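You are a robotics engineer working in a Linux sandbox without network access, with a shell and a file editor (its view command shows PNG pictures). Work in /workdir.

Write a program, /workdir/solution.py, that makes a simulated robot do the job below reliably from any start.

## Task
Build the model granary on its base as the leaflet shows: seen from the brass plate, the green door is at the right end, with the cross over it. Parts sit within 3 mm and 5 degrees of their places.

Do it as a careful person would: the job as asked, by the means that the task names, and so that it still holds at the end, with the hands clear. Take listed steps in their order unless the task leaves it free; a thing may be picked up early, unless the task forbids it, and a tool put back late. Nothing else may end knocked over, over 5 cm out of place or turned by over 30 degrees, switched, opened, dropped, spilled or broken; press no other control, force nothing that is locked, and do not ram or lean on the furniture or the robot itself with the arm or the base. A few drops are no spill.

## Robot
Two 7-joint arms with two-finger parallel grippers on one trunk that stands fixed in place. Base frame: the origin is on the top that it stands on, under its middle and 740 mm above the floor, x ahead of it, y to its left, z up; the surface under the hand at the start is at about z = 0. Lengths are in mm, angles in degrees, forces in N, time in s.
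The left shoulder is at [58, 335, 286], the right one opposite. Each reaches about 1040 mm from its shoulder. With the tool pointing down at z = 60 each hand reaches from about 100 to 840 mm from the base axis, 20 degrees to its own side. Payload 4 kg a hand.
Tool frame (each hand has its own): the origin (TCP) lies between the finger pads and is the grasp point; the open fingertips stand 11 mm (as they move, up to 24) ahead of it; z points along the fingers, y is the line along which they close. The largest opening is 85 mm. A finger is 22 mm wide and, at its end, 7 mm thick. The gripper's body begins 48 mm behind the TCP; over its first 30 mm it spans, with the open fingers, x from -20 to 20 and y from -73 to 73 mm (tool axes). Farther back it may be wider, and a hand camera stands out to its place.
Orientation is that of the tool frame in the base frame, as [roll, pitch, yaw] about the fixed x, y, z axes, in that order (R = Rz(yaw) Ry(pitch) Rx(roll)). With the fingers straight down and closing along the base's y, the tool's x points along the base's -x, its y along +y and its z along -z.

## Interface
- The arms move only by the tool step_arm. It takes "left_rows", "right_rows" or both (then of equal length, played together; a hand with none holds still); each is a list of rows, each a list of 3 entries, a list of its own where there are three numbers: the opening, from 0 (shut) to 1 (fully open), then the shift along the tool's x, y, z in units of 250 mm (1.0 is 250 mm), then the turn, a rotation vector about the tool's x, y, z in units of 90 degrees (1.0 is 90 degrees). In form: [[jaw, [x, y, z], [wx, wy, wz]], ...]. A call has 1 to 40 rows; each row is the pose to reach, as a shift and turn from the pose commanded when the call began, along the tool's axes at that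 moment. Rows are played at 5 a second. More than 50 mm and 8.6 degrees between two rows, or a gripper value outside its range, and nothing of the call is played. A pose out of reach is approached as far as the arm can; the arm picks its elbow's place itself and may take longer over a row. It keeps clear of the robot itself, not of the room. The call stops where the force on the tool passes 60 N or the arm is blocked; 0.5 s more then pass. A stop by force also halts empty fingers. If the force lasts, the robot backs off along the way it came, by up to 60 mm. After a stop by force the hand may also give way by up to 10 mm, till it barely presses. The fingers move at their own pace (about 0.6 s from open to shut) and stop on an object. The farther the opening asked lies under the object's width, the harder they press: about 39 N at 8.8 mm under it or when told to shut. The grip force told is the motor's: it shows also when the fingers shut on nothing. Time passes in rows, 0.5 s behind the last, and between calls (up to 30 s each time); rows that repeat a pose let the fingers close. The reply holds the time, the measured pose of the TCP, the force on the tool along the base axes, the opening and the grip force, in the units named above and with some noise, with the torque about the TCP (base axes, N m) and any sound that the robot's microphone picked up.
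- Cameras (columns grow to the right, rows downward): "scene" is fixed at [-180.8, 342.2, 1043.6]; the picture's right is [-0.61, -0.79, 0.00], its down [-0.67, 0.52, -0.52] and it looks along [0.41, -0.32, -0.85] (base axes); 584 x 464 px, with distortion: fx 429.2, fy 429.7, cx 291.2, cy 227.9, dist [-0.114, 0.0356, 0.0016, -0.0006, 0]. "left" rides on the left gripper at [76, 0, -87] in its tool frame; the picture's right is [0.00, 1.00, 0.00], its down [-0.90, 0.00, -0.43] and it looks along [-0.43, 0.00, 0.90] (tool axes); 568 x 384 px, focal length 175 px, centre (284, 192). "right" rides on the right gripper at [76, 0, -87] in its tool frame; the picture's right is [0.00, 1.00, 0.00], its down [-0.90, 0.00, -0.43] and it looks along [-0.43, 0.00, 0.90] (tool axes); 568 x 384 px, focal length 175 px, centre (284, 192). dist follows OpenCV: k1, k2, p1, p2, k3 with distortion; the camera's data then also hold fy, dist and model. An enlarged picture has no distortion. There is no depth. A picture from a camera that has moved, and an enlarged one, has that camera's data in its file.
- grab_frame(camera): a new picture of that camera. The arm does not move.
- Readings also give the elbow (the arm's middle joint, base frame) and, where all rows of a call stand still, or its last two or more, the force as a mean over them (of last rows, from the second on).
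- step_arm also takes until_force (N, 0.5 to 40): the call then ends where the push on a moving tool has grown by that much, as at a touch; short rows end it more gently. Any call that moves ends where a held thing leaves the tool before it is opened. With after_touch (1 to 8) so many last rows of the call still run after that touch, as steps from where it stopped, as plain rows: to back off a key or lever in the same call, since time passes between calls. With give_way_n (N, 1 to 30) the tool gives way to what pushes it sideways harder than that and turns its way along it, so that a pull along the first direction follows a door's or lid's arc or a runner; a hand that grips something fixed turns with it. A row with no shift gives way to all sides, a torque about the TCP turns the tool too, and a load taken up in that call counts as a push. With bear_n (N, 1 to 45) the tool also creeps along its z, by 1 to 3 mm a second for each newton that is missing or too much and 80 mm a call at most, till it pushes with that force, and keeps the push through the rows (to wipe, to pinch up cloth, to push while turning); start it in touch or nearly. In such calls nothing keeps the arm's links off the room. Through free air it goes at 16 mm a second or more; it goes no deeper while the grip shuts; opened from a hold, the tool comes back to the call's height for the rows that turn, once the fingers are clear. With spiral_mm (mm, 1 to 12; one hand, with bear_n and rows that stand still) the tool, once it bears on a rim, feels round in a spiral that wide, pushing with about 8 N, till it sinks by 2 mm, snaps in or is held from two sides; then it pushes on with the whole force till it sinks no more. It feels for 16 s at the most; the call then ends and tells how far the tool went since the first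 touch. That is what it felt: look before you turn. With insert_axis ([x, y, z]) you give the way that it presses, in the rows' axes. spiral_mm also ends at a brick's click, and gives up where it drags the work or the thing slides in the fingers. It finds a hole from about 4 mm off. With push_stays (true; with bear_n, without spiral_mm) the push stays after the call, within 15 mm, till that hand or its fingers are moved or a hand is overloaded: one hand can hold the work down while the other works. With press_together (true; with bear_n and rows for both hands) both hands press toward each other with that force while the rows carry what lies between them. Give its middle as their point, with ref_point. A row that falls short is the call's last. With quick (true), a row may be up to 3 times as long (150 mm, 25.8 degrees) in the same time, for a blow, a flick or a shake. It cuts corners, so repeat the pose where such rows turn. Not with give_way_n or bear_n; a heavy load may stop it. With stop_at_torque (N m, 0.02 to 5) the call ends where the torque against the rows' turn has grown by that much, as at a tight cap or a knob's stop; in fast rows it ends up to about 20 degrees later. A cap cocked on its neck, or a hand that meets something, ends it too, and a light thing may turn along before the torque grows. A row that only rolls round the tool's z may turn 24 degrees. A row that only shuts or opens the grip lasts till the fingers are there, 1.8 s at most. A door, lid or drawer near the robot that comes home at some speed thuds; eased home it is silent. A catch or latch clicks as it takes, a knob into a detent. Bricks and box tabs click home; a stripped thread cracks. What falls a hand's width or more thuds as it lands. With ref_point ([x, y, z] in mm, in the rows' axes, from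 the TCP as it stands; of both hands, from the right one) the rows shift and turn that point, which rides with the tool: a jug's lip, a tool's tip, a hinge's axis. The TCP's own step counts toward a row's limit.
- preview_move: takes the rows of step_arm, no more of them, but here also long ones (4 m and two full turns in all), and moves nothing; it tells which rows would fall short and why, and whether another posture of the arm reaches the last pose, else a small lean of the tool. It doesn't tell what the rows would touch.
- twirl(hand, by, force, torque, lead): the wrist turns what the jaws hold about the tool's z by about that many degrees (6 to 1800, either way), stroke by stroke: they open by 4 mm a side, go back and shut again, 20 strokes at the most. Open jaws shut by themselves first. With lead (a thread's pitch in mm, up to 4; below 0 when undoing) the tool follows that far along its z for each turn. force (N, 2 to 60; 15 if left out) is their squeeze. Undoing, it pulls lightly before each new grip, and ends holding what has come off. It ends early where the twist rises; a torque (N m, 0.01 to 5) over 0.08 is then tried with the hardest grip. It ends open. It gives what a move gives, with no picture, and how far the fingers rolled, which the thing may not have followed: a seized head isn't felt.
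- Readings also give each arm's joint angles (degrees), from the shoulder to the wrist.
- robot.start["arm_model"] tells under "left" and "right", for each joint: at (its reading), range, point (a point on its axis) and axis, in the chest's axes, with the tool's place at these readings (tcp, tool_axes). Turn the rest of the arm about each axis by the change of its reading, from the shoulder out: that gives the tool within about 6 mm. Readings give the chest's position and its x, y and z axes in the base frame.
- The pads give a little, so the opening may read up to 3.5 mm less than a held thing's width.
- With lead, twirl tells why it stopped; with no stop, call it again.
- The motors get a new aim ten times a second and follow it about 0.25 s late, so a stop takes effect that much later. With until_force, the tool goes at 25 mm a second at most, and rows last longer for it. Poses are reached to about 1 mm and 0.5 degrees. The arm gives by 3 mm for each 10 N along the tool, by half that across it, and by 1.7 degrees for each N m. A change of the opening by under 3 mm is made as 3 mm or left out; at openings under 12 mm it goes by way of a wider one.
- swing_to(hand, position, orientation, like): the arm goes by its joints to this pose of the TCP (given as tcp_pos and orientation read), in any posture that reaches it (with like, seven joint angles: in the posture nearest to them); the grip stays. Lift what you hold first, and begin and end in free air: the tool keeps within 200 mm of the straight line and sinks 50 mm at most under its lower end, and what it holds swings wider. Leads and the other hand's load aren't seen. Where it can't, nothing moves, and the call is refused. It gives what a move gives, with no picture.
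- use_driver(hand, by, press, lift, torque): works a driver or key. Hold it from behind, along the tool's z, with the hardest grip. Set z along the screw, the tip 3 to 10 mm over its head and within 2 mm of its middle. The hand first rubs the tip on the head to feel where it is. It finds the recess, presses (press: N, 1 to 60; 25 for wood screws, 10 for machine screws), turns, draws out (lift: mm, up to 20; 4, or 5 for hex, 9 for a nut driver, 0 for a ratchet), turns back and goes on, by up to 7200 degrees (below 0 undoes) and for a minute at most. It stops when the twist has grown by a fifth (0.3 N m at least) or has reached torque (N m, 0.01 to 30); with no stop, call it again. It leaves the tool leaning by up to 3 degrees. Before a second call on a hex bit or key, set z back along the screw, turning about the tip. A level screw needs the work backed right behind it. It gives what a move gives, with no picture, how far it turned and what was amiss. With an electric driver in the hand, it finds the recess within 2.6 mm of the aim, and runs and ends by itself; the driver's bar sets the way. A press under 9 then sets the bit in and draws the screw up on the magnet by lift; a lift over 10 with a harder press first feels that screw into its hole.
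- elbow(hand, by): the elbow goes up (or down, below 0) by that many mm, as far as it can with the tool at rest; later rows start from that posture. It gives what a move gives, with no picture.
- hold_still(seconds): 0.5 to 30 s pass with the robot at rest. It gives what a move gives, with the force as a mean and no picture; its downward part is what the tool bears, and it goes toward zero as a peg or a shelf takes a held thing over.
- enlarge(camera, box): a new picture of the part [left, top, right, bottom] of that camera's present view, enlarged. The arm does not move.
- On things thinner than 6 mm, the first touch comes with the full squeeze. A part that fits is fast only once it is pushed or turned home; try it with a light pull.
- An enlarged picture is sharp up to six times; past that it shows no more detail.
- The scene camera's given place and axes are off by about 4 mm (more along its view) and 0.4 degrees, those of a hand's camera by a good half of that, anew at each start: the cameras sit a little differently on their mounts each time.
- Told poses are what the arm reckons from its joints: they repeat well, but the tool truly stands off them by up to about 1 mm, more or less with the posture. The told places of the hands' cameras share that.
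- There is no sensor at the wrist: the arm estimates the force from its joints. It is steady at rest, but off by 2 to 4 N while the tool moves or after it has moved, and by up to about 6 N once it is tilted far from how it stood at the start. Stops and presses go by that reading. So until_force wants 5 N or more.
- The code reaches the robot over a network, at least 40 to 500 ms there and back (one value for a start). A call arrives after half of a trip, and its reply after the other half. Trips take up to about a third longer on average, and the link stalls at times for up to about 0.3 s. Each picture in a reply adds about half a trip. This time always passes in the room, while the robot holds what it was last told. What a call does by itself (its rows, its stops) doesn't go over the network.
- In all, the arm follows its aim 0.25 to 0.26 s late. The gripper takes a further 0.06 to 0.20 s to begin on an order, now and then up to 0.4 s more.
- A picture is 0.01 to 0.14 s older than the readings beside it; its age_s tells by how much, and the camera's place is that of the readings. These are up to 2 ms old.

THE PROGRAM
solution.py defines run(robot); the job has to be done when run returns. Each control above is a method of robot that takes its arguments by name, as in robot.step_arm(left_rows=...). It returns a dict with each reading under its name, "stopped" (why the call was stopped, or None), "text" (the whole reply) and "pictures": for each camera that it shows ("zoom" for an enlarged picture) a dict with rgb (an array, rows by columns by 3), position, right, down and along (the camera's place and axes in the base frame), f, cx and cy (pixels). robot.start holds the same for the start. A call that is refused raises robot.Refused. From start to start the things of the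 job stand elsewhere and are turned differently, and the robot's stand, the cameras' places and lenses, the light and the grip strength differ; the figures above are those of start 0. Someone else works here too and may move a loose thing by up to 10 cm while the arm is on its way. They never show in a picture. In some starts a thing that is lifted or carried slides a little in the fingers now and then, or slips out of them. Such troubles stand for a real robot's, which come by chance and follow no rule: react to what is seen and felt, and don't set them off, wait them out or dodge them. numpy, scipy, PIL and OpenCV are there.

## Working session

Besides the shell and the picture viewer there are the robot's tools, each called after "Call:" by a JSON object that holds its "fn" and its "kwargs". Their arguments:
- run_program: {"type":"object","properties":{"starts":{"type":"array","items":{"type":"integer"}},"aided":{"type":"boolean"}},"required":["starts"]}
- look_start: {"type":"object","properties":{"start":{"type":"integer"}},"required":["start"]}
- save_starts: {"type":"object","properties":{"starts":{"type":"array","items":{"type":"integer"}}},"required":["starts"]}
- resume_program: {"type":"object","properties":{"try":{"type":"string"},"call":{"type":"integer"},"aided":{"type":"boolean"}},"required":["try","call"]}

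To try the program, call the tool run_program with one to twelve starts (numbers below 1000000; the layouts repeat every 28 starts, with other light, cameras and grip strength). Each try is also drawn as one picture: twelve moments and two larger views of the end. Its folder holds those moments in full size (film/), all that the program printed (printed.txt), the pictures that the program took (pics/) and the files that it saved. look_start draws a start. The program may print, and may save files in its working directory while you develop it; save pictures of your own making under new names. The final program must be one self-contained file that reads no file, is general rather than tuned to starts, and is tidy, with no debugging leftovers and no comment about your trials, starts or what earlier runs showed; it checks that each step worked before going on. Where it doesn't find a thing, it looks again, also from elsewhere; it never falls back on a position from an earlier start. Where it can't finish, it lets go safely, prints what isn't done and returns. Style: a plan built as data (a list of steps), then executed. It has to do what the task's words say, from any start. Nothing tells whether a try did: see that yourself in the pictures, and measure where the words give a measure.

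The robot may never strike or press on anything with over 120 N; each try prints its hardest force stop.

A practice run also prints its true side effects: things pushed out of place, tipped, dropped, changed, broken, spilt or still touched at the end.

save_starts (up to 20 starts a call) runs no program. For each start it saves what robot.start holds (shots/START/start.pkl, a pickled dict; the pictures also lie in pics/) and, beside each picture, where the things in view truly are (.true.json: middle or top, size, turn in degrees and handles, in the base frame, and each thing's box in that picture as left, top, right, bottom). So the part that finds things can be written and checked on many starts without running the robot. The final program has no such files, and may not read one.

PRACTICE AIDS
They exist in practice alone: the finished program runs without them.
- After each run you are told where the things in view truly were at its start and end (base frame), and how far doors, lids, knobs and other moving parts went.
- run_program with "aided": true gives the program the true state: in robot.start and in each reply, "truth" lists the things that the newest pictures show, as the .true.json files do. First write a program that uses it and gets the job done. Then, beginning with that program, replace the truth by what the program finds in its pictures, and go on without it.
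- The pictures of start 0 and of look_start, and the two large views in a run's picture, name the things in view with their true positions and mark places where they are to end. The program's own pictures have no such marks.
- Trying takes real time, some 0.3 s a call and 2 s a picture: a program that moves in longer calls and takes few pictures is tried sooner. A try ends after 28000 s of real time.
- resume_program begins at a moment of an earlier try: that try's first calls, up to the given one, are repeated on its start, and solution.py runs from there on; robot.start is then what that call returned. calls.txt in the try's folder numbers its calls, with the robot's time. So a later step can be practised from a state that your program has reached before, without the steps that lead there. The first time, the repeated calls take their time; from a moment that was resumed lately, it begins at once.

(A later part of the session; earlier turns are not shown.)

```bash
cd /workdir; cat src/k_build.py src/l_run.py
```

```text
# ---------------------------------------------------------------- handling parts

PLAIN_SIGHT = 0.4
TOUCH = 7.0


def surroundings(body, margin):
    """The corners of a box round a body."""
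    corners = body.shape.corners
    return carry(body.pose, box(*zip(corners.min(0) - margin, corners.max(0) + margin)))


def nearest_alike(kind, pose, other):
    """Of the turns of a pose that look alike, the one nearest to another pose."""
    return min(pose @ kind.symmetries, key=lambda alike: apart(alike, other)[1])


def slid(start, end):
    """The pose reached by sliding on a level top from one pose toward another."""
    return nudge(start, offset(start, end) * [1, 1, 0, 0, 0, 1])


class Hands:
    """Measures, takes, passes and sets down parts, each time by sight and then by feel."""

    def __init__(self, cell):
        self.cell = cell

    def measure(self, thing, views, wide, fine, *guesses):
        """Correct a thing's pose from the views, beginning where it was and at any other guesses."""
        arms = self.cell.arms
        others = self.cell.bodies(thing, *(arm.load for arm in arms)) + [body for arm in arms if arm.waits for body in arm.bodies()]
        fits = [fit(Body(thing.shape, pose), views, others, freedom(wide), freedom(fine)) for pose in (thing.pose, *guesses)]
        found = max(fits, key=lambda one: one.support)
        if found.support < PLAIN_SIGHT or found.count < 12:
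            raise Lost(thing)
        self.cell.relocate(thing, found.pose)

    def measure_load(self, arm):
        """Correct how the held part sits in the fingers: it may well have slid down, but it seldom turns."""
        part, body = arm.load, Body(arm.load.shape, arm.pose @ arm.held)
        slide = np.r_[unit(UP - arm.pose[2, 1] * arm.pose[:3, 1]), 0.0, 0.0, 0.0]
        view = arm.photograph(np.vstack([surroundings(body, 6.0) - drop * slide[:3] for drop in (0.0, 8.0)]))
        view.screens = view.screens[:2]
        sliding = (np.column_stack([7 * slide, freedom((2.5, 0.7, 1, 0, 0, 0), arm.pose)]),
                   np.column_stack([2 * slide, freedom((0.5, 0.5, 0.3, 0.5, 0.15, 0.5), arm.pose)]))
        turning = freedom((2, 0.5, 2, 1, 3, 1), arm.pose)
        found = fit(body, [view], [], *sliding)
        for drop, wide, fine, lead in ((10, *sliding, 0.06), (20, *sliding, 0.1), (0, freedom((3, 1, 3, 2, 6, 2), arm.pose), turning, 0.2),
                                       (4, freedom((9, 1.5, 9, 3, 20, 3), arm.pose), turning, 0.2)):
            other = fit(Body(body.shape, nudge(body.pose, -drop * slide)), [view], [], wide, fine)
            if other.support > found.support + (lead if found.support >= PLAIN_SIGHT else lead / 2):
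                found = other
        if found.support < PLAIN_SIGHT:
            part.unwanted = True
            raise Trouble(f"the {part.kind.name} does not sit in the fingers as it should")
        arm.held, part.pose = inverse(arm.pose) @ found.pose, found.pose
        return view

    def tell_tenon(self, arm, view):
        """The pinnacle looks the same from four sides but for its tenon: see which way that stands out against the table."""
        part = arm.load
        masks = [view.silhouette([Body(part.shape, part.pose @ turn(z=yaw))]) for yaw in (0.0, 90.0)]
        votes = [(50.0 - paints(view)[..., 0])[ndimage.binary_erosion(one & ~other)].sum() for one, other in (masks, masks[::-1])]
        if votes[1] > votes[0]:
            arm.held = arm.held @ turn(z=90.0)
            part.pose = arm.pose @ arm.held

    def vantage(self, arm, hover, things, region):
        """A pose beside the hover from which the camera sees most of the things' edges within a region."""
        obstacles, best = self.cell.obstacles(arm), (0.0, hover)
        low, high = region.min(0), region.max(0)
        distances = (50.0, 130.0) if (high - low).max() > 200.0 else (50.0,)
        for distance, heading, lift in itertools.product(distances, range(0, 360, 45), (15.0, 50.0)):
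            pose = shift(*carry(turn(z=heading), [distance, 0.0, lift])) @ hover
            view, seen = arm.view_from(pose), 0.0
            for thing in things:
                points, stretch = edge_points(thing.body, view, self.cell.bodies(thing, arm.load), 5.0)
                inside = ((points > low) & (points < high)).all(1)
                seen += (np.linalg.norm(stretch, axis=1) / np.linalg.norm(points - view.eye, axis=1))[inside].sum()
            seen /= 1.0 + arm.postures([pose])[0][0]
            if seen > best[0] and self.cell.room(arm, pose, view.screens, obstacles, 14.0) >= 14.0:
                best = seen, pose
        return best[1]

    def approach(self, arm, tool, way, things, region):
        """Go to the start of a way to a pose by a second point of view; returns the pictures of a region from both."""
        hover, views = shift(*way) @ tool, []
        self.cell.give_way(arm)
        if self.cell.follow_route(arm, self.vantage(arm, hover, things, region), [hover, tool]):
            views.append(arm.photograph(region))
        self.cell.travel(arm, hover, tool)
        return views + [arm.photograph(region)]

    def two_views(self, arm, things, region):
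        """Pictures of a region from where the hand is, and from beside there."""
        views = [arm.photograph(region)]
        if self.cell.follow_route(arm, self.vantage(arm, arm.aim, things, region), []):
            views.append(arm.photograph(region))
        return views

    def descend(self, arm, tool, step):
        """Go straight to a pose by feel; returns how far short of it a touch ended the move."""
        return apart(arm.pose, tool)[0] if arm.move(tool, step, until_force=TOUCH) else 0.0

    def take_hold(self, thing, hold):
        """Measure a thing and shut the fingers on it."""
        arm = hold.arm
        depth = engagement(thing.body, hold.tool, hold.grasp.width, hold.exit)
        arm.set_jaw(hold.grasp.width + GAP)
        views = self.approach(arm, hold.tool, (max(depth, 0.0) + HOVER) * hold.exit, [thing], surroundings(thing.body, 18.0))
        if plumb(thing.pose):
            self.measure(thing, views, (5, 5, 2, 0, 0, 15 if thing.kind.small else 3), (3, 3, 1.5, 0, 0, 5))
        else:
            self.measure(thing, views, (5, 5, 3, *[10 if thing.kind.small else 4] * 3), (3, 3, 1.5, 5, 5, 5))
        thing.pose = nearest_alike(thing.kind, thing.pose, hold.site.pose)
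        self.shut_on(thing, hold)

    def shut_on(self, thing, hold):
        """Bring the open fingers round a thing by feel, shut them, and see by the opening that they have it."""
        arm, width, tool = hold.arm, hold.grasp.width, thing.pose @ inverse(hold.site.pose) @ hold.tool
        depth = engagement(thing.body, tool, width, hold.exit)
        hover = shift(*(depth + HOVER) * hold.exit) @ tool
        arm.home_in(shift(*(depth + 6.0) * hold.exit) @ tool, 15.0)
        if self.descend(arm, tool, 5.0) > 2.0:
            arm.move(hover, 15.0)
            arm.shunned.append(tool)
            raise Lost(thing, "is not clear for the fingers")
        missed = offset(np.eye(4), inverse(tool) @ arm.pose)[:3] * [1, 0, 1]
        arm.set_jaw(width - 10.0)
        if abs(arm.width - width) > 4.0:
            arm.set_jaw(max(width, arm.width) + GAP)
            arm.move(hover, 15.0)
            raise Lost(thing)
        arm.load, arm.grasp = thing, hold.grasp
        arm.held = inverse(tool @ shift(*missed)) @ thing.pose

    def release(self, arm, thing, exit_=UP):
        """Let go, and draw the fingers clear."""
        arm.load = None
        arm.set_jaw(arm.grasp.width + GAP)
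        arm.move(shift(*(engagement(thing.body, arm.aim, arm.width, exit_) + HOVER) * exit_) @ arm.aim, 12.0)

    def pick(self, part, hold):
        arm = hold.arm
        self.take_hold(part, hold)
        part.carrier = None
        arm.move(shift(z=max(hold.site.rise, 8.0)) @ arm.aim, 4.0)
        arm.move(shift(*(HOVER if hold.exit is UP else 2 * HOVER) * hold.exit) @ arm.aim, 12.0)
        view = self.measure_load(arm)
        if part.kind is PINNACLE:
            self.tell_tenon(arm, view)

    def hand_over(self, part, giver, taker):
        """Hold the part out, and let go once the other hand has it."""
        self.cell.travel(giver.arm, giver.tool)
        part.pose, giver.arm.waits = giver.site.pose, True
        try:
            self.take_hold(part, taker)
            self.release(giver.arm, part, giver.exit)
        finally:
            giver.arm.waits = False
        self.measure_load(taker.arm)

    def set_down(self, part, hold):
        """Lower the held part on to the table."""
        arm = hold.arm
        self.cell.travel(arm, shift(*HOVER * (hold.exit + 0.3 * UP)) @ hold.tool, hold.tool)
        with contextlib.suppress(Trouble):
            self.measure_load(arm)
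        target = nearest_alike(part.kind, hold.site.pose, part.pose)
        if not self.descend(arm, shift(z=6.0) @ target @ inverse(arm.held), 4.0):
            self.descend(arm, shift(z=-1.0) @ target @ inverse(arm.held), 1.2)
        self.release(arm, part, hold.exit)
        part.pose, part.unwanted = target, False

    def goes_in(self, arm, target, height, step):
        """Lower the held part by feel to a height over its place; tells whether it got there, or nearly."""
        part = arm.load
        if self.descend(arm, shift(z=height) @ target @ inverse(arm.held), step) or height > 0.0:
            with contextlib.suppress(Trouble):
                self.measure_load(arm)
        error = offset(shift(z=height) @ target, part.pose)
        return error[2] < 6.0 and np.linalg.norm(error[3:5]) < 3.5

    def insert(self, arm, site):
        """Lower the held part into its place and let go; after two refusals, a small one may feel round for its hole."""
        part = arm.load
        self.measure_load(arm)
        target = nearest_alike(part.kind, site.pose, part.pose)
        arm.home_in(shift(z=site.rise + 3.0) @ target @ inverse(arm.held))
        entered = self.goes_in(arm, target, max(site.rise - 14.0, -0.3), 1.2)
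        if not entered and part.refusals >= 2 and part.kind.small:
            arm.follow([arm.aim] * 2, bear_n=8.0, spiral_mm=2.5, insert_axis=(-UP @ arm.aim[:3, :3]).tolist())
            entered = self.goes_in(arm, slid(target, part.pose), -0.3, 1.2)
        elif entered and site.rise > 14.0:
            entered = self.goes_in(arm, target, -0.3, 2.5)
        if not entered:
            arm.move(shift(z=site.rise + HOVER + target[2, 3] - part.pose[2, 3]) @ arm.aim, 8.0)
            part.refusals += 1
            part.unwanted |= part.refusals % 4 == 0
            if part.kind is PINNACLE and part.refusals % 2 == 0:
                arm.held = arm.held @ turn(z=90.0)
            raise Trouble(f"the {part.kind.name} does not go in")
        part.unwanted = False
        self.release(arm, part)

    def slide(self, rack, leg):
        """Slide a rack a little way over the table."""
        arm = leg.pick.arm
        self.take_hold(rack, leg.pick)
        arm.load, rack.shifted = None, True
        move = offset(arm.aim, shift(z=0.5) @ slid(rack.pose, leg.put.site.pose) @ inverse(arm.held))
        arm.follow([nudge(arm.aim, move * share) for share in np.linspace(0.0, 1.0, 20)], until_force=20.0)
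        self.cell.relocate(rack, slid(rack.pose, arm.pose @ arm.held))
        self.release(arm, rack, leg.put.exit)
        self.measure(rack, self.two_views(arm, [rack], surroundings(rack.body, 20.0)), (12, 12, 0, 0, 0, 8), (3, 3, 0, 0, 0, 3))

    def put_aside(self, part, added=()):
        """Set the held part on the open table, clear also of some added bodies."""
        leg = Planner(self.cell, part, added=added).aside()
        if leg is None:
            raise Trouble(f"there is no place for the {part.kind.name}")
        self.set_down(part, leg.put)

    def withdraw(self):
        """Put down whatever a hand still holds, and take both hands clear."""
        for arm in sorted(self.cell.arms, key=lambda arm: arm.load is None):
            with contextlib.suppress(Trouble):
                if arm.load:
                    self.put_aside(arm.load)
            with contextlib.suppress(Trouble):
                if arm.load:
                    self.descend(arm, shift(z=-lowest(arm.load.body)) @ arm.aim, 4.0)
                    self.release(arm, arm.load)
            with contextlib.suppress(Trouble):
                self.cell.park(arm)


# ---------------------------------------------------------------- carrying out the plan

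MOVES, TROUBLES = 40, 8


class Builder:
    """Does the steps move by move, and tries again where one fails."""

    def __init__(self, robot):
        self.cell = Cell(robot)
        self.hands = Hands(self.cell)
        self.done, self.built = 0, {}

    def work(self):
        actions = {Survey: self.survey, MakeRoom: self.make_room, Put: self.put, Centre: self.centre}
        moves, troubles, lost = Counter(), Counter(), None
        while self.done < len(PLAN):
            step = PLAN[self.done]
            moves[step.name] += 1
            if moves[step.name] > MOVES or troubles[step.name] >= TROUBLES:
                raise Trouble(f"no way is left for {step.name}")
            try:
                if lost:
                    thing, lost = lost, None
                    self.recover(thing)
                if actions[type(step)](step):
                    self.done += 1
                    for arm in self.cell.arms:
                        arm.shunned.clear()
            except Trouble as trouble:
                print(f"{step.name}: {trouble}")
                troubles[step.name] += 1
                lost = getattr(trouble, "thing", None)

    def recover(self, thing):
        """Find a thing again after it slipped or was moved, and go back to any step that has come undone."""
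        for arm in self.cell.arms:
            if not (arm.load or self.cell.at_rest(arm)):
                arm.set_jaw(arm.width + GAP)
                arm.move(shift(z=40.0) @ arm.aim, 12.0)
        if thing not in self.held():
            self.cell.search(thing)
        for name, part in list(self.built.items()):
            true = self.built["base"].pose @ part.place
            if np.greater(apart(nearest_alike(part.kind, part.pose, true), true), (6.0, 10.0)).any():
                self.undo(name)

    def undo(self, name):
        part = self.built.pop(name)
        part.place = part.carrier = None
        self.done = min(self.done, [step.name for step in PLAN].index(name))

    def held(self):
        return [arm.load for arm in self.cell.arms if arm.load]

    def loose(self):
        """The parts that are neither built in nor lost."""
        return [part for kind in dict.fromkeys(step.kind for step in PUTS) for part in self.cell.of_kind(kind) if part.place is None]

    def frame(self, things):
        """The base's pose as some built things tell it."""
        planned, seen = (np.vstack([carry(getattr(thing, key), thing.shape.corners) for thing in things]) for key in ("place", "pose"))
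        spreads = [(points - points.mean(0)) @ [1, 1j, 0] for points in (planned, seen)]
        return shift(*seen.mean(0)) @ turn(z=np.angle(np.vdot(*spreads), deg=True)) @ shift(*-planned.mean(0))

    def site(self, step):
        """Where a step's part belongs, going by the parts that guide it."""
        return Site(self.frame([self.built[name] for name in step.on]) @ step.place, step.rise)

    def survey(self, _):
        by_arm = self.cell.first_survey()
        self.cell.take_stock(by_arm)
        self.cell.orient(sum(by_arm.values(), []))
        self.built["base"], = self.cell.of_kind(BASE)
        for thing in [thing for thing in self.cell.things if thing.lost][:1]:
            with contextlib.suppress(Trouble):
                self.cell.search(thing)
        self.cell.tried.clear()
        return True

    def make_room(self, _):
        """Shift one thing that the parts built ahead of it would put out of easy reach; tells whether none is left."""
        for kind, count in {step.kind: k for k, step in enumerate(PUTS)}.items():
            ahead = [Body(step.kind.shape, self.built["base"].pose @ step.place) for step in PUTS[:count]]
            gone = [part for part in self.loose() if part.kind in [step.kind for step in PUTS[:count + 1]]]
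            for part in self.cell.of_kind(kind):
                now, later = Planner(self.cell, part.carrier or part), Planner(self.cell, part, gone, ahead)
                if part in self.held():
                    part.shifted = True
                    return self.hands.put_aside(part, ahead)
                if self.held() or now.thing.shifted:
                    continue
                if part.carrier:
                    leg = now.shunt(ahead)
                    if leg:
                        return self.hands.slide(part.carrier, leg)
                elif later.effort(now.start) > now.effort(now.start) + 2.5 and (leg := now.aside()):
                    return self.hands.pick(part, leg.pick)
        return True

    def put(self, step):
        """Make one move toward a step, first clearing away what lies on the base; tells whether its part is in."""
        base = self.built["base"]
        if base.lost:
            raise Lost(base)
        if step.name in self.built:
            return True
        site = self.site(step)
        loose = sorted(self.loose(), key=lambda part: apart(part.pose, site.pose)[0])
        strays = [part for part in loose if clearance(carry(part.pose, part.shape.corners) * [1, 1, 0] + 10 * UP, [base.body], 0.0) < -4.0]
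        urgent = self.held() or [part for part in loose if part.unwanted] or strays
        parts = urgent or [part for part in loose if part.kind is step.kind]
        if not parts:
            raise Lost(next(thing for thing in self.cell.things if thing.kind is step.kind and thing.lost), "has not been found")
        for onward, part in itertools.product((True, False), parts):
            planner = Planner(self.cell, part)
            leg = part.kind is step.kind and not part.unwanted and planner.way(site) if onward else planner.aside()
            if not leg:
                continue
            if part not in self.held():
                return self.hands.pick(part, leg.pick)
            if leg.taker:
                return self.hands.hand_over(part, leg.put, leg.taker)
            return self.seat(part, leg.put, step) if leg.put.site is site else self.hands.set_down(part, leg.put)
        return self.clear_way(parts[0])

    def clear_way(self, part):
        """Choose what must go for the fingers to get at a part: a loose neighbour, or else what was built last."""
        skin = carry(part.pose, part.shape.skin(5.0))
        neighbours = sorted((other for other in self.loose() if other is not part), key=lambda other: clearance(skin, [other.body], 200.0))
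        built = list(self.built.values())[1:]
        for gone in ([], neighbours[:1], neighbours[:2], neighbours[:3], neighbours[:3] + built):
            planner = Planner(self.cell, part, gone)
            if planner.holds(planner.start):
                break
        else:
            gone = []
        if not gone:
            raise Trouble(f"the {part.kind.name} cannot be moved")
        gone[-1].unwanted = True
        if gone[-1] in built:
            self.undo(list(self.built)[-1])

    def seat(self, part, hold, step):
        """Measure a step's guides, put its part in, and see that it sits in its place."""
        arm, guides = hold.arm, [self.built[name] for name in step.on]
        region = surroundings(Body(part.shape, hold.site.pose), 28.0)
        if not part.kind.small:
            region = np.vstack([region] + [surroundings(guide.body, 5.0) for guide in guides])
        views = self.hands.approach(arm, hold.tool, (step.rise + HOVER) * UP, guides, region)
        for guide in guides:
            self.hands.measure(guide, views, (5, 5, 3, 0, 0, 2), (3, 3, 2, 0, 0, 1))
        site = self.site(step)
        self.hands.insert(arm, site)
        views = self.hands.two_views(arm, [part], surroundings(part.body, 15.0))
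        self.hands.measure(part, views, (3, 3, 3, 3, 3, 3), (2, 2, 1, 1, 1, 2), site.pose)
        part.pose = nearest_alike(part.kind, part.pose, site.pose)
        error = offset(site.pose, part.pose)
        if np.linalg.norm(error[:2]) > 4.0 or abs(error[2]) > 3.0 or np.linalg.norm(error[3:5]) > 4.0:
            raise Trouble(f"the {part.kind.name} sits askew")
        part.place, part.carrier = step.place, self.built["base"]
        self.built[step.name] = part
        return True

    def centre(self, step):
        """Take up the play of a built part: shift it, with what stands on it, until it is true over the base."""
        base, group = self.built["base"], [self.built[name] for name in step.group]
        part = group[0]
        region = np.vstack([surroundings(thing.body, 5.0) for thing in (base, *group)])
        for _ in range(3):
            leg = Planner(self.cell, part).leg(Site(part.pose, 0.0), Site(part.pose, 0.0))
            if leg is None:
                print(f"{step.name}: not done, as the fingers cannot get at it")
                break
            arm = leg.pick.arm
            arm.set_jaw(leg.pick.grasp.width + GAP)
            views = self.hands.approach(arm, leg.pick.tool, 90.0 * leg.pick.exit, [part, base], region)
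            for thing in (base, part):
                self.hands.measure(thing, views, (4, 4, 2, 0, 0, 1), (2, 2, 1, 0, 0, 0.7))
            true = base.pose @ part.place
            if np.linalg.norm(carry(part.pose - true, part.shape.corners)[:, :2], axis=1).max() < step.within:
                break
            self.hands.shut_on(part, leg.pick)
            move = slid(part.pose, true) @ inverse(part.pose)
            arm.load = None
            arm.move(move @ arm.aim, 0.8, until_force=10.0)
            for thing in group:
                thing.pose = move @ thing.pose
            self.hands.release(arm, part, leg.pick.exit)
        return True


def run(robot):
    builder = Builder(robot)
    try:
        builder.work()
    except (Trouble, robot.Refused) as trouble:
        print(f"Stopped: {trouble}.  Not done: {', '.join(step.name for step in PLAN[builder.done:])}.")
    else:
        print("The granary is built.")
    builder.hands.withdraw()
```

```bash
cd /workdir; cat devlog.py e10.py lg.sh rs.py sf.py ev.py ed.py; ls runs | tail -30
```

```text
# ---- dev only
import pickle, time, sys, os, traceback, base64, zlib
np.set_printoptions(precision=2, suppress=True, linewidth=200)
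KINDS = {k.name: k for k in list(globals().values()) if isinstance(k, Kind)}
SHAPES = {id(k.shape): k.name for k in KINDS.values()}
ARMS, CALLS, NOW, SAVE, TRUTH = [], [0], [0.0], [True], []
_print, SUMMARY = print, []
def log(*a):
    with open('log.txt', 'a') as f: _print('[%d %.0fs]' % (CALLS[0], NOW[0]), *a, file=f)
def print(*a):
    log('PRINT', *a); SUMMARY.append('%d:' % CALLS[0] + ' '.join(map(str, a)).replace('the ', '')[:60])
class Spy:
    def __init__(s, r):
        s.r, s.start, s.Refused = r, r.start, r.Refused
    def __getattr__(s, n):
        def call(**k):
            CALLS[0] += 1
            rep = getattr(s.r, n)(**k)
            NOW[0] = rep.get('time', NOW[0])
            if rep.get('stopped') or 'sound' in rep.get('text', ''):
                log('  ', n, 'STOP', (rep.get('stopped') or '')[:110], [l for l in rep['text'].split('\n') if 'sound' in l])
            if k.get('bear_n'): log('   BEAR', {a: b for a, b in rep.items() if not a.startswith(('left_', 'right_', 'chest')) and a not in ('text', 'pictures', 'truth', 'time')})
            if n == 'preview_move' and any('short' in a for a in rep): log('   preview', rep['text'][:260].replace('\n', ' | '))
            with open('replies.txt', 'a') as f: _print('#%d' % CALLS[0], n, {a: (len(b) if a.endswith('rows') else b) for a, b in k.items()}, rep.get('text'), file=f)
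            s.last = rep
            for t in rep.get('truth') or ():
                if 'centre' in t: TRUTH.append((CALLS[0], t))
            return rep
        return call
def viewdict(v):
    return dict(jpg=cv2.imencode('.png', v.rgb)[1], pose=v.told, focus=v.focus, centre=v.centre, mount=inverse(v.told) @ v.pose, tint=v.tint, **getattr(v, 'extra', {}))
_enlarge = Arm.enlarge
def enlarge(self, box_):
    before = self.pose
    v = _enlarge(self, box_)
    v.extra = dict(hand=self.name, tool=self.pose, width=self.width, arms=[(a.pose, a.elbow, a.width) for a in ARMS], n=CALLS[0],
                   load=self.load and (self.load.kind.name, self.held), before=before)
    if SAVE[0]:
        os.makedirs('views', exist_ok=True); pickle.dump(viewdict(v), open('views/%04d.pkl' % CALLS[0], 'wb'))
    return v
Arm.enlarge = enlarge
_init = Arm.__init__
def init(self, *a):
    _init(self, *a); ARMS.append(self)
Arm.__init__ = init
FITS = []
_fit = fit
def fit(body, views, others, wide, fine):
    f = _fit(body, views, others, wide, fine)
    if len(views) <= 3 and sys._getframe(1).f_code.co_name not in ('recognise', 'review', 'hunt'):
        FITS.append(dict(kind=SHAPES.get(id(body.shape)), prior=body.pose, pose=f.pose, views=[v.extra['n'] for v in views], wide=wide, fine=fine, support=f.support,
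                         others=[(SHAPES[id(b.shape)], b.pose) for b in others if id(b.shape) in SHAPES], who=sys._getframe(1).f_code.co_name, screens=[len(v.screens) for v in views]))
        log('   fit#%d' % (len(FITS) - 1), FITS[-1]['who'], FITS[-1]['kind'], 'moved', offset(body.pose, f.pose), 'su %.2f n %d' % (f.support, f.count))
        pickle.dump(FITS, open('fits.pkl', 'wb'))
    return f
def wrap_method(cls, name, before=None, after=None):
    old = getattr(cls, name)
    def new(self, *a, **k):
        if before: before(self, *a, **k)
        r = old(self, *a, **k)
        if after: after(self, r, *a, **k)
        return r
    setattr(cls, name, new)
def tilt_of(p): return np.degrees(np.arccos(np.clip(-p[2, 2], -1, 1)))
wrap_method(Hands, 'take_hold', lambda s, part, h: log(' pick', part.kind.name, part.pose[:3, 3], h.arm.name, 'cost %.1f tilt %.0f width %.1f rise %.0f' % (h.cost, tilt_of(h.tool), h.grasp.width, h.site.rise), 'exit', h.exit))
wrap_method(Hands, 'set_down', lambda s, part, h: log(' set_down', part.kind.name, h.site.pose[:3, 3], 'up', h.site.pose[:3, 2], 'cost %.1f tilt %.0f' % (h.cost, tilt_of(h.tool))))
wrap_method(Hands, 'hand_over', lambda s, part, g, t: log(' hand_over', part.kind.name, g.arm.name, g.tool[:3, 3], g.tool[:3, 2], t.tool[:3, 2]))
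wrap_method(Hands, 'slide', lambda s, rack, leg: log(' slide', rack.kind.name, offset(rack.pose, leg.put.site.pose)), lambda s, r, rack, leg: log(' slid, left', offset(rack.pose, leg.put.site.pose)))
wrap_method(Builder, 'clear_way', None, lambda s, r, part: log(' clear_way', part.kind.name, [t.kind.name for t in s.cell.things if t.unwanted]))
wrap_method(Hands, 'descend', None, lambda s, r, arm, tool, step: log('   descend short %.1f' % r, 'err', offset(tool, arm.pose), 'F', arm.force))
wrap_method(Arm, 'set_jaw', None, lambda s, r, w: log('   jaw %.1f -> %.1f %.0fN' % (w, s.width, s.squeeze), 'F', s.force) if s.squeeze > 5 else None)
wrap_method(Builder, 'seat', None, lambda s, r, part, hold, step: log(' placed', step.name, 'off', offset(s.site(step).pose, part.pose), 'in base', (inverse(s.built['base'].pose) @ part.pose)[:3, 3]))
wrap_method(Arm, 'home_in', None, lambda s, r, goal, *a: log('   home_in err', offset(goal, s.pose)))
wrap_method(Arm, 'watch_load', lambda s, stopped: log('   SLIP', s.load.kind.name, 'at', (s.pose @ s.held)[:3, 3], 'width %.1f' % s.width) if s.load and (s.width < s.grasp.width - 4 or 'left the tool' in (stopped or '')) else None)
wrap_method(Cell, 'search', lambda s, t: log(' search', t.kind.name, t.pose[:3, 3]), lambda s, r, t: log(' found', t.kind.name, t.pose[:3, 3], 'up', t.pose[:3, 2], 'lost', [t.kind.name for t in s.things if t.lost]))
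for m in ('put', 'make_room'): wrap_method(Builder, m, lambda s, step: (keep(s, step.name), log('STEP', step.name)))
wrap_method(Builder, 'recover', lambda s, thing: keep(s, 'recover'))
def snapshot(b):
    T = b.cell.things
    ix = lambda t: None if t is None else T.index(t)
    return dict(calls=CALLS[0], done=b.done, things=[(t.kind.name, t.pose, t.place, ix(t.carrier)) for t in T], lost=[t.lost for t in T], more=[{k: v for k, v in t.__dict__.items() if k not in ('kind', 'shape', 'carrier')} for t in T], built={n: ix(t) for n, t in b.built.items()},
                cell={k: getattr(b.cell, k) for k in ('corners', 'bounds')}, rests=[b.cell.rests[a] for a in b.cell.arms],
                arms=[dict({k: v for k, v in a.__dict__.items() if k not in ('robot', 'column', 'load', 'grasp')}, load=ix(a.load), grasp=a.grasp and tuple(a.grasp)) for a in b.cell.arms])
def restore(robot, start, S):
    robot.start = start
    b = Builder(robot); c = b.cell
    c.things = [Thing(KINDS[n], p) for n, p, _, _ in S['things']]
    for t, (_, _, place, k) in zip(c.things, S['things']): t.place, t.carrier = place, None if k is None else c.things[k]
    [setattr(t, 'lost', l) or setattr(t, 'sunk', 12.0 * bool(t.carrier)) for t, l in zip(c.things, S['lost'])]; [t.__dict__.update(d) for t, d in zip(c.things, S.get('more', ()))]; b.built = {n: c.things[k] for n, k in S['built'].items()}
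    c.__dict__.update(S['cell']); c.rests = dict(zip(c.arms, S['rests']))
    for a, d in zip(c.arms, S['arms']):
        a.__dict__.update(d); a.load = None if d['load'] is None else c.things[d['load']]; a.grasp = d['grasp'] and Grasp(*d['grasp'])
    CALLS[0] = S['calls']; b.done = S.get('done', next((k for k, st in enumerate(PLAN) if isinstance(st, Put) and st.name not in b.built), len(PLAN)))
    return b
def keep(b, name):
    if name == 'end': pickle.dump(TRUTH, open('truth.pkl', 'wb'))
    os.makedirs('states', exist_ok=True); pickle.dump(snapshot(b), open('states/%04d_%s.pkl' % (CALLS[0], name.replace(' ', '_')), 'wb'))
wrap_method(Builder, 'centre', lambda s, step: (keep(s, step.name), log('STEP', step.name)), lambda s, r, step: log(' centred', [offset(s.built['base'].pose @ s.built[n].place, s.built[n].pose) for n in step.group[:1]]))
wrap_method(Arm, 'untwist', lambda s: log('   untwist', s.name, s.joints.round()), lambda s, r: log('        ->', s.joints.round()))
_run = run
def run(robot):
    robot=Spy(robot); pickle.dump(robot.start,open('start.pkl','wb')); B=[]
    wrap_method(Builder,'survey',lambda b,s: B.append(b),lambda b,r,s: log('missing',[t.kind.name for t in b.cell.things if t.lost],[offset(np.eye(4),a.mount) for a in b.cell.arms]))
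    try: _run(robot)
    except Exception: print('CRASH'); log(traceback.format_exc())
    keep(B[0],'end'); _print('built',len(B[0].built)-1,'t %.0f'%NOW[0],' | '.join(SUMMARY)[-500:])
#!/bin/sh
# lg.sh RUN from to
awk -v a=$2 -v b=$3 '{n=substr($1,2)+0} n>=a&&n<=b' runs/$1/log.txt | grep -v untwist | grep -v -- '-> \[' | grep -v STEP | python3 -c "
import sys,re
L=[re.sub(r'\s+',' ',l).strip() for l in sys.stdin]; out=[]
for l in L:
    l=re.sub(r'the force on the tool changed by.*','touch',l); l=re.sub(r'^\[(\d+) \d+s\]',r'\1',l); l=re.sub(r'(?<!su )(-?\d+\.\d*)',lambda m:'%g'%(round(float(m.group(1)),1)+0),l).replace('[ ','[').replace(' ]',']').replace('measure_load','load').replace(' moved','')
    if ' load ' in l and out and ' load ' in out[-1] and l.split()[0]==out[-1].split()[0]: out[-1]+=' '+re.search(r'su 0(\S+)',l).group(1)
    else: out.append(l[:140])
print('\n'.join(out))"
"offline: restore a saved state with the fake robot"
import sys,glob,pickle
src=open('/workdir/core.py').read()+open('/workdir/devlog.py').read()
exec(compile(src,'core+devlog','exec'))
log=lambda *a: None
import fake
SAVE[0]=False
def state(run,which=-1):
    run=sorted(glob.glob('/workdir/runs/'+run))[-1]
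    f=sorted(glob.glob(run+'/states/*.pkl'))[which] if isinstance(which,int) else sorted(glob.glob(run+'/states/*%s*.pkl'%which))[0]
    r=fake.Fake(0); st=pickle.load(open(run+'/start.pkl','rb')); r.state=dict(st)
    b=restore(r,st,pickle.load(open(f,'rb'))); r.cell=b.cell
    for a in b.cell.arms:
        r.state[a.name+'_tcp_pos']=a.pose[:3,3]; r.state[a.name+'_orientation']=Rotation.from_matrix(a.pose[:3,:3]).as_euler('xyz',degrees=True)
    return b
def views_of(run,b,lo,hi):
    run=sorted(glob.glob('/workdir/runs/'+run))[-1]; c=b.cell; W={a:[] for a in c.arms}
    old=[(a.pose,a.elbow,a.width) for a in c.arms]
    for f in sorted(glob.glob(run+'/views/*.pkl')):
        if lo<=int(f[-8:-4])<=hi:
            d=pickle.load(open(f,'rb')); P=d['pose']; arm=[a for a in c.arms if a.name==d['hand']][0]
            v=View(dict(rgb=cv2.imdecode(d['jpg'],-1),right=P[:3,0],down=P[:3,1],along=P[:3,2],position=P[:3,3],f=d['focus'],cx=d['centre'][0]+.5,cy=d['centre'][1]+.5),arm.mount,[Body(s,d['tool']) for s in gripper(d['width'])])
            v.tint=arm.tint; v.extra=d; v.name='%d %s'%(d['n'],d['hand'])
            for a,(p,e,w) in zip(c.arms,d['arms']): a.pose,a.elbow,a.width=p,e,w
            W[arm].append(c.screened(arm,v))
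    for a,(p,e,w) in zip(c.arms,old): a.pose,a.elbow,a.width=p,e,w
    return W
def crops(V,p,bodies,half=45,sc=3,n=4,images=None):
    import dev; ims=[]
    for k,v in enumerate(V):
        u=v.project(np.array(p,float))
        if v.shows(u,5):
            if images is not None: keep=v.rgb; v.rgb=(np.clip(images[k]@np.array([[0,1,0],[1,0,0],[1,1,0],[1,1,1.]]),0,1)*255).astype(np.uint8)
            im=cv2.copyMakeBorder(dev.draw(v,bodies,sc=sc),half*sc,half*sc,half*sc,half*sc,cv2.BORDER_CONSTANT); x,y=(u*sc).astype(int)
            if images is not None: v.rgb=keep
            im=im[y:y+2*half*sc,x:x+2*half*sc].copy(); cv2.putText(im,v.name,(3,14),0,.5,(255,0,255),1); ims.append(im)
    return ims
print=__import__('builtins').print
from dev import *
import sys
a=[x for x in sys.argv[2:] if not x.startswith('-')]
run=sorted(glob.glob('runs/'+sys.argv[1]))[-1]
if '-v' in sys.argv: sheet([draw(runview(run,int(n)),[],gain=1.3) for n in a],min(len(a),2 if len(a)<5 else 3),sc=1 if len(a)<5 else .75)
else: showfits(run,list(map(int,a)),2 if '-2' in sys.argv else 3,prior='-p' in sys.argv,sc=1 if '-2' in sys.argv else .75)
"true errors of the built parts in the base frame: ev.py RUNGLOB [-m: also my measuring error]"
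from rs import *
MID={'pillar':38.5,'capstone':5.5,'floor':18.3,'door gable':42,'plain gable':42,'wall':32.5,'roof':28.7,'cross':30,'pinnacle':27}
for run in sorted(glob.glob('/workdir/runs/'+sys.argv[1])):
    if not os.path.exists(run+'/truth.pkl'): continue
    T=pickle.load(open(run+'/truth.pkl','rb')); S=pickle.load(open(sorted(glob.glob(run+'/states/*end.pkl'))[-1],'rb'))
    base=S['things'][S['built']['base']][1].copy(); tb=[t for n,t in T if t['name']=='granary base'][-1]; db=base[:2,3]-tb['centre'][:2]
    base[:2,3]-=db-np.clip(db,-.5,.5); base[2,3]=0; out=[]; worst=0
    for st in PLAN:
        if st.name in S['built']:
            kind,pose=S['things'][S['built'][st.name]][:2]; mine=carry(pose,[0,0,MID[kind]])
            c=[t for n,t in T if kind.split()[-1] in t['name'].split()[-1] and np.linalg.norm(np.subtract(t['centre'],mine))<14]
            if not c: out.append(st.name[:4]+'?'); continue
            e=carry(inverse(base),c[-1]['centre'])-carry(st.place,[0,0,MID[kind]]); worst=max(worst,np.linalg.norm(e))
            if np.linalg.norm(e)>1.6 or c[-1]['tilt']>1: out.append('%s(%.1f %.1f %.1f%s)'%(st.name[:4],*e,' t%d'%c[-1]['tilt'] if c[-1]['tilt']>1 else '')+('m'+str((mine-c[-1]['centre']).round(1)) if '-m' in sys.argv else ''))
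    print(run.split('/')[-1][4:],len(S['built'])-1,'worst %.1f'%worst,' '.join(out))
def sub(f,a,b,n=1):
    f=f if '/' in f or f.endswith('.py') else __import__('glob').glob(f'/workdir/src/{f}_*.py')[0]
    s=open(f).read(); assert s.count(a)>=1,(f,a); assert n!=1 or s.count(a)==1,('many',f,a); open(f,'w').write(s.replace(a,b))
def func(f,name,new):
    "replace a def (method or function) by name"
    import re
    f=__import__('glob').glob(f'/workdir/src/{f}_*.py')[0]; L=open(f).read().split('\n')
    i=[k for k,l in enumerate(L) if re.match(r'\s*(def|class) %s[(:]'%name,l)]; assert len(i)==1,(name,i); i=i[0]
    ind=len(L[i])-len(L[i].lstrip()); j=i+1
    while j<len(L) and (not L[j].strip() or len(L[j])-len(L[j].lstrip())>ind): j+=1
    while not L[j-1].strip(): j-=1
    if new is None:
        while j<len(L) and not L[j].strip(): j+=1
    open(f,'w').write('\n'.join(L[:i]+([] if new is None else new.strip('\n').split('\n'))+L[j:]))
017_start8
017_start9
018_start0
019_start10
019_start12
019_start13
019_start17
019_start18
019_start19
019_start20
019_start21
019_start23
019_start25
019_start6
019_start7
020_start0
021_start0
022_start0
023_start13
023_start2
023_start20
023_start21
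023_start22
023_start23
023_start24
023_start25
023_start26
023_start27
023_start5
023_start7
```

```bash
cd /workdir; cat sim.py dg.py dev.py | head -250
```

```text
"offline: the whole plan with a kinematic robot and no vision. sim.py LAYOUT.. ; layouts come from lay/N.pkl"
from rs import *
import rs, dev
def layout(n):
    S=pickle.load(open(f'/workdir/lay/{n}.pkl','rb')); r=fake.Fake(0); r.state=dict(S['start'])
    b=restore(r,S['start'],S['state']); r.cell=c=b.cell
    for a in c.arms:
        a.lens[:3,:3]=Rotation.from_matrix(a.lens[:3,:3]).as_matrix(); a.aim=a.pose=c.rests[a]; a.joints=np.zeros(7); a.shunned=[]
        r.state[a.name+'_tcp_pos']=a.pose[:3,3]; r.state[a.name+'_orientation']=Rotation.from_matrix(a.pose[:3,:3]).as_euler('xyz',degrees=True); r.state[a.name+'_joint angles']=[0]*7
    return b
OUT=[]
Hands.measure=lambda *a,**k: None
Hands.measure_load=lambda *a,**k: None
Hands.tell_tenon=lambda *a: None
_centre=Builder.centre
Builder.centre=lambda s,st: _centre(s,st._replace(within=-1))
rs.keep=lambda *a: None
rs.print=lambda *a: OUT.append('['+' '.join(map(str,a)).replace('the ','')+']')
def pre(s,part,h): h.arm.block=h.grasp.width; OUT.append('%s:%s%.0f/%.0f'%(part.kind.name[:3],h.arm.name[0],h.cost,tilt_of(h.tool))+'x'*(h.exit is not UP)) if h.cost>3 or part.kind.cargo or '-v' in sys.argv else None
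wrap_method(Hands,'shut_on',pre)
wrap_method(Hands,'release',lambda s,arm,*a: setattr(arm,'block',0))
wrap_method(Hands,'slide',lambda s,rack,leg: OUT.append('SLIDE'+str(offset(rack.pose,leg.put.site.pose)[[0,1,5]].round())))
wrap_method(Hands,'set_down',lambda s,part,h: OUT.append('DOWN '+part.kind.name[:3]+str(h.site.pose[:2,3].round())+('' if h.site.pose[2,2]>.9 else 'lying')))
wrap_method(Hands,'hand_over',lambda s,part,g,t: OUT.append('PASS '+part.kind.name[:3]+str(g.tool[:3,3].round())+'%.0f>%.0f'%(g.grasp.width,t.grasp.width)))
wrap_method(Builder,'clear_way',lambda s,part: OUT.append('CLEAR '+part.kind.name[:3]))
_explore=explore
def explore(*a):
    t=time.time()
    for v in _explore(*a): OUT.append('rrt%d/%.0fs'%(len(v),time.time()-t)); yield v
    OUT.append('rrtX/%.0fs'%(time.time()-t))
rs.explore=explore
def go(b,name):
    OUT.clear(); t=time.time()
    try: b.work()
    except Trouble as e: OUT.append('FAIL '+str(e))
    print(name,'%.0fs'%(time.time()-t),' '.join(k for i,k in enumerate(OUT) if i==0 or k!=OUT[i-1])[:700],flush=True)
if __name__=='__main__':
  for n in [a for a in sys.argv[1:] if a[0]!='-']:
    b=layout(n); b.done=1; go(b,n)
from sim import *
import collections
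def upto(n,name):
    b=layout(n)
    for st in PLAN:
        if st.name==name: return b,st
        if not isinstance(st,Put): continue
        s=b.site(st); p=min([t for t in b.cell.of_kind(st.kind) if t.place is None],key=lambda t:apart(t.pose,s.pose)[0]); p.pose,p.place,p.carrier=s.pose,st.place,b.built['base']; b.built[st.name]=p
def why(c,P,arm,T,w,way):
    for share in (0,.2,.6,1):
        pose=shift(*share*way)@T; hand=[Body(s,pose) for s in (*gripper(w+GAP),gripper(w)[0])]+[Body(CAMERA_CASE,pose)]; O=P.obstacles[arm]
        (st,),(el,)=arm.postures([pose]); fore=np.linspace(el,carry(pose,-WRIST*UP),5); cs=np.vstack([carry(b.pose,b.shape.corners) for b in hand])
        if not np.isfinite(st): return 'posture%g'%share
        if not c.within_bounds(cs) or not c.within_bounds(fore,40): return 'bounds'
        if clearance(fore,O.tall,70)<70: return 'forearm'
        if min(lowest(hand[1]),lowest(hand[-1]))<6: return 'low'
        for b in O.bodies:
            if c.room(arm,pose,hand[:-1],Obstacles([b],carry(b.pose,b.shape.skin(5.0 if b.shape.radius<160 else 14.)),[]),3)<1.5: return SHAPES.get(id(b.shape),'robot')+'%g'%share
def diag(b,part,site):
    c=b.cell; P=Planner(c,part)
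    for arm in c.arms:
        tools,st=P.strains(arm,part.kind.grasps,site); res=collections.Counter(); ok=[]
        for k,j in np.argwhere(np.isfinite(st)):
            g=part.kind.grasps[k]; T=tools[k,j]; way=(max(site.rise,engagement(Body(part.shape,site.pose),T,g.width,UP))+HOVER)*UP; t=P.tightness(arm,T,g.width,way)
            if np.isfinite(t): ok.append('%.1f+%.1f+%.1f/%d'%(g.cost,st[k,j],t,round(tilt_of(T))))
            else: res[why(c,P,arm,T,g.width,way)]+=1
        print('  ',arm.name,'of',st.size,dict(res),len(ok),sorted(ok,key=lambda s:eval(s.split('/')[0]))[:5])
if __name__=='__main__':
    b,st=upto(sys.argv[1],sys.argv[2])
    for p in b.cell.of_kind(st.kind):
        if p.place is None:
            print('pick',p.pose[:3,3],bearing(p.pose[:,0]),p.pose[:3,2]); diag(b,p,Planner(b.cell,p).start)
            print('put',b.site(st).pose[:3,3]); diag(b,p,b.site(st))
            if p.carrier: print('rack',p.carrier.pose[:3,3],bearing(p.carrier.pose[:,0])); diag(b,p.carrier,Site(p.carrier.pose,0))
from core import *
import pickle, glob, os
from scipy.optimize import least_squares
np.set_printoptions(precision=2,suppress=True,linewidth=160)
def loadview(f,mount=np.eye(4)):
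    d=pickle.load(open(f,'rb')); P=d['pose']
    v=View(dict(rgb=d['rgb'],right=P[:3,0],down=P[:3,1],along=P[:3,2],position=P[:3,3],f=d['focus'],cx=d['centre'][0]+.5,cy=d['centre'][1]+.5),mount,[Body(s,d['tool']) for s in gripper(d['width'])])
    v.told=P; v.tool=d['tool']; v.name=f.split('/')[-1][:-4]; v.d=d; return v
def draw(v,bodies,sc=1,others=(),col=(255,0,255),gain=1.0):
    im=cv2.resize(v.rgb,None,fx=sc,fy=sc,interpolation=cv2.INTER_CUBIC) if sc!=1 else v.rgb.copy()
    if gain!=1: im=np.clip(im*float(gain),0,255).astype(np.uint8)
    for b in bodies:
        P,_=edge_points(b,v,[o for o in bodies if o is not b]+list(others),5.0/sc)
        for u in v.project(P): cv2.circle(im,tuple(np.round(((u+.5)*sc-.5)*8).astype(int)),5,col,-1,cv2.LINE_AA,3)
    cv2.putText(im,getattr(v,'name',''),(3,14),0,.5,(255,255,0),1)
    return im
def sheet(ims,n,out='v/a.png',sc=1):
    ims=list(ims)
    while len(ims)%n: ims.append(ims[0]*0)
    im=np.vstack([np.hstack(ims[i:i+n]) for i in range(0,len(ims),n)])
    if sc!=1: im=cv2.resize(im,None,fx=sc,fy=sc,interpolation=cv2.INTER_AREA)
    cv2.imwrite(out,im[...,::-1])
def vray(v,u,w): return unit(v.pose[:3,:3]@np.array([(u-v.centre[0])/v.focus,(w-v.centre[1])/v.focus,1]))
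def vonz(v,u,w,z): d=vray(v,u,w); return v.eye+d*(z-v.eye[2])/d[2]
def vtri(*obs):
    A=np.zeros((3,3)); b=np.zeros(3)
    for v,u,w in obs:
        d=vray(v,u,w); M=np.eye(3)-np.outer(d,d); A+=M; b+=M@v.eye
    return np.linalg.solve(A,b)
def ba(fn,par,pose,views,slack=(1,1,0,0,0,1),mount=None,fixed=(),reaches=(10,6,4,3),pervis=0.4,others=()):
    """fit shape parameters, pose, (mount) and a small offset per camera pose"""
    par=dict(par); keys=[k for k in par if k not in fixed]; ax=freedom(slack,pose)
    groups=sorted({tuple(v.tool[:3,3].round(0)) for v in views}); gi=[groups.index(tuple(v.tool[:3,3].round(0))) for v in views]
    base=[v.told if mount is not None else v.pose.copy() for v in views]
    x0=np.concatenate([[par[k] for k in keys],np.zeros(ax.shape[1]),np.zeros(6),np.zeros(3*len(groups))]); x=x0.copy()
    n1=len(keys); n2=n1+ax.shape[1]; cache={}
    def state(x):
        key=tuple(x[:n1])
        if key not in cache: cache[key]=fn(**{**par,**dict(zip(keys,x[:n1]))})
        M=nudge(np.eye(4),x[n2:n2+6]) if mount is not None else np.eye(4)
        for v,b,g in zip(views,base,gi):
            v.pose=shift(*x[n2+6+3*g:n2+9+3*g])@b@M; v.eye=v.pose[:3,3]
        return Body(cache[key],nudge(pose,ax@x[n1:n2])),M
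    for reach in reaches:
        body,_=state(x); meas=[]
        for v in views:
            t=trace(body,v,list(others),reach,9.0)
            if t is None: meas.append(None); continue
            o,m=nearest_edges(t); k=m>.3
            meas.append((t.pixels[k]+t.normals[k]*o[k,None],t.points[k],np.sqrt(m[k]),t.normals[k]))
        def res(x):
            body,_=state(x); E=carry(body.pose,body.shape.edges[:,:2]); out=[]
            for v,m in zip(views,meas):
                if m is None or not len(m[0]): continue
                px,P,w,nr=m; d=E[:,1]-E[:,0]; Q=v.project(E); dq=unit(Q[:,1]-Q[:,0])
                t=np.clip(((P[:,None]-E[:,0])*d).sum(2)/(d*d).sum(1),0,1)
                dist=np.linalg.norm(P[:,None]-E[:,0]-t[...,None]*d,axis=2)+5*np.abs(nr@dq.T)
                e=dist.argmin(1); n=dq[e]@np.array([[0,1],[-1,0.]]); n*=np.sign((n*nr).sum(1))[:,None]
                out.append(((px-Q[e,0])*n).sum(1)*w)
            out+= [(x[:n1]-x0[:n1])/10,x[n2:n2+6]/[3,3,3,.3,.3,.3],x[n2+6:]/pervis*3]
            return np.concatenate(out)
        for it in range(4):
            r=res(x); J=np.stack([(res(x+1e-2*e)-r)/1e-2 for e in np.eye(len(x))],1); J[np.abs(J)>60]=0
            w=1/(1+(r/(reach/4))**2); npri=len(x)-ax.shape[1]; w[-npri:]=1
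            x=x-np.linalg.solve((J.T*w)@J+1e-3*np.eye(len(x)),(J.T*w)@r)
    body,M=state(x); par.update(zip(keys,x[:n1]))
    print({k:round(float(v),2) for k,v in par.items()}); print('pose',body.pose[:3,3],offset(np.eye(4),body.pose)[3:],'medres',np.median(np.abs(r)).round(2),'view offs rms',x[n2+6:].std().round(2))
    if mount is not None: print('mount',x[n2:n2+6], 'offs',x[n2+6:])
    return par,body,M
def toview(d,mount=np.eye(4)):
    P=d['pose']; v=View(dict(rgb=d['rgb'],right=P[:3,0],down=P[:3,1],along=P[:3,2],position=P[:3,3],f=d['focus'],cx=d['centre'][0]+.5,cy=d['centre'][1]+.5),mount,[Body(s,d['tool']) for s in gripper(d['width'])])
    v.tool=d['tool']; v.d=d; v.hand=d['hand']; v.name=d['hand']; return v
def survey(s):
    D=pickle.load(open(sorted(glob.glob(f'runs/*_start{s}/survey.pkl'))[-1],'rb'))
    return [toview(d) for d in D if 'fingers' not in d],[toview(d) for d in D if 'fingers' in d]
def truth(s):
    import json
    return json.load(open(glob.glob(f'shots/{s%28}/pics/*scene.true.json')[0]))['things']
def survey2(s):
    "fake cell and the views of a saved first survey"
    import fake
    D=pickle.load(open(sorted(glob.glob(f'runs/*_start{s}/survey2.pkl'))[-1],'rb'))
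    r=fake.Fake(s); r.start=D['start']; r.state=dict(r.start); c=Cell(r); r.cell=c
    W={a:[] for a in c.arms}
    for d in D['views']:
        v=toview(d)
        for a,(p,e,w) in zip(c.arms,d['arms']): a.pose,a.elbow,a.width=p,e,w
        arm=[a for a in c.arms if a.name==d['hand']][0]; W[arm].append(c.screened(arm,v))
    return r,c,W
KINDS={k.name:k for k in globals().values() if isinstance(k,Kind)}
def loadfound(s):
    r,c,W=survey2(s); T,M=pickle.load(open(f'/tmp/found{s}.pkl','rb'))
    c.things=[Thing(KINDS[n],p) for n,p in T]
    for a,m in zip(c.arms,M):
        a.mount=m; a.tint=table_tint(W[a])
        for v in W[a]: v.remount(m); v.tint=a.tint
    return r,c,W
def mosaic(c,V,level=5,cell=1.25):
    g=Grid(c.corners.min(0),c.corners.max(0),cell); acc=0; w=0
    for v in V:
        ok=(~ndimage.binary_dilation(v.silhouette(v.screens),iterations=3)).astype(np.float32)
        wt=g.rectify(v,ok,level)*( (v.eye[2]/np.linalg.norm(np.dstack([g.points-v.eye[:2],np.full(g.points.shape[:2],v.eye[2])]),axis=2))**20)
        acc=acc+g.rectify(v,v.rgb.astype(np.float32),level)*wt[...,None]; w=w+wt
    im=np.clip(acc/(w[...,None]+1e-9),0,255).astype(np.uint8).copy()
    for th in c.things:
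        p=((carry(th.pose,th.shape.corners)[:,:2]-g.low)/cell).astype(np.int32); cv2.polylines(im,[cv2.convexHull(p)],True,(255,0,255),1)
    return np.ascontiguousarray(im.transpose(1,0,2)[::-1,::-1])
def runview(run,n,screens=3):
    d=pickle.load(open(f'{run}/views/{n:04d}.pkl','rb')); d['rgb']=cv2.imdecode(d['jpg'],-1); v=toview(d,d['mount']); v.tint=d['tint']; v.name=f"{n} {d['hand']}"
    if d['load'] and screens>2: v.screens.append(Body(KINDS[d['load'][0]].shape,d['tool']@d['load'][1]))
    return v
def showfits(run,ids,cols=3,gain=1.3,prior=False,sc=1):
    F=pickle.load(open(f'{run}/fits.pkl','rb')); ims=[]
    for i in ids:
        f=F[i]
        for n,k in zip(f['views'],f['screens']):
            v=runview(run,n,k); v.name=f"#{i} {v.name} {f['kind']} su {f['support']:.2f}"
            ims.append(draw(v,[Body(KINDS[f['kind']].shape,f['prior' if prior else 'pose'])],others=[Body(KINDS[a].shape,b) for a,b in f['others']],gain=gain))
    sheet(ims,min(cols,len(ims)),sc=sc)
```

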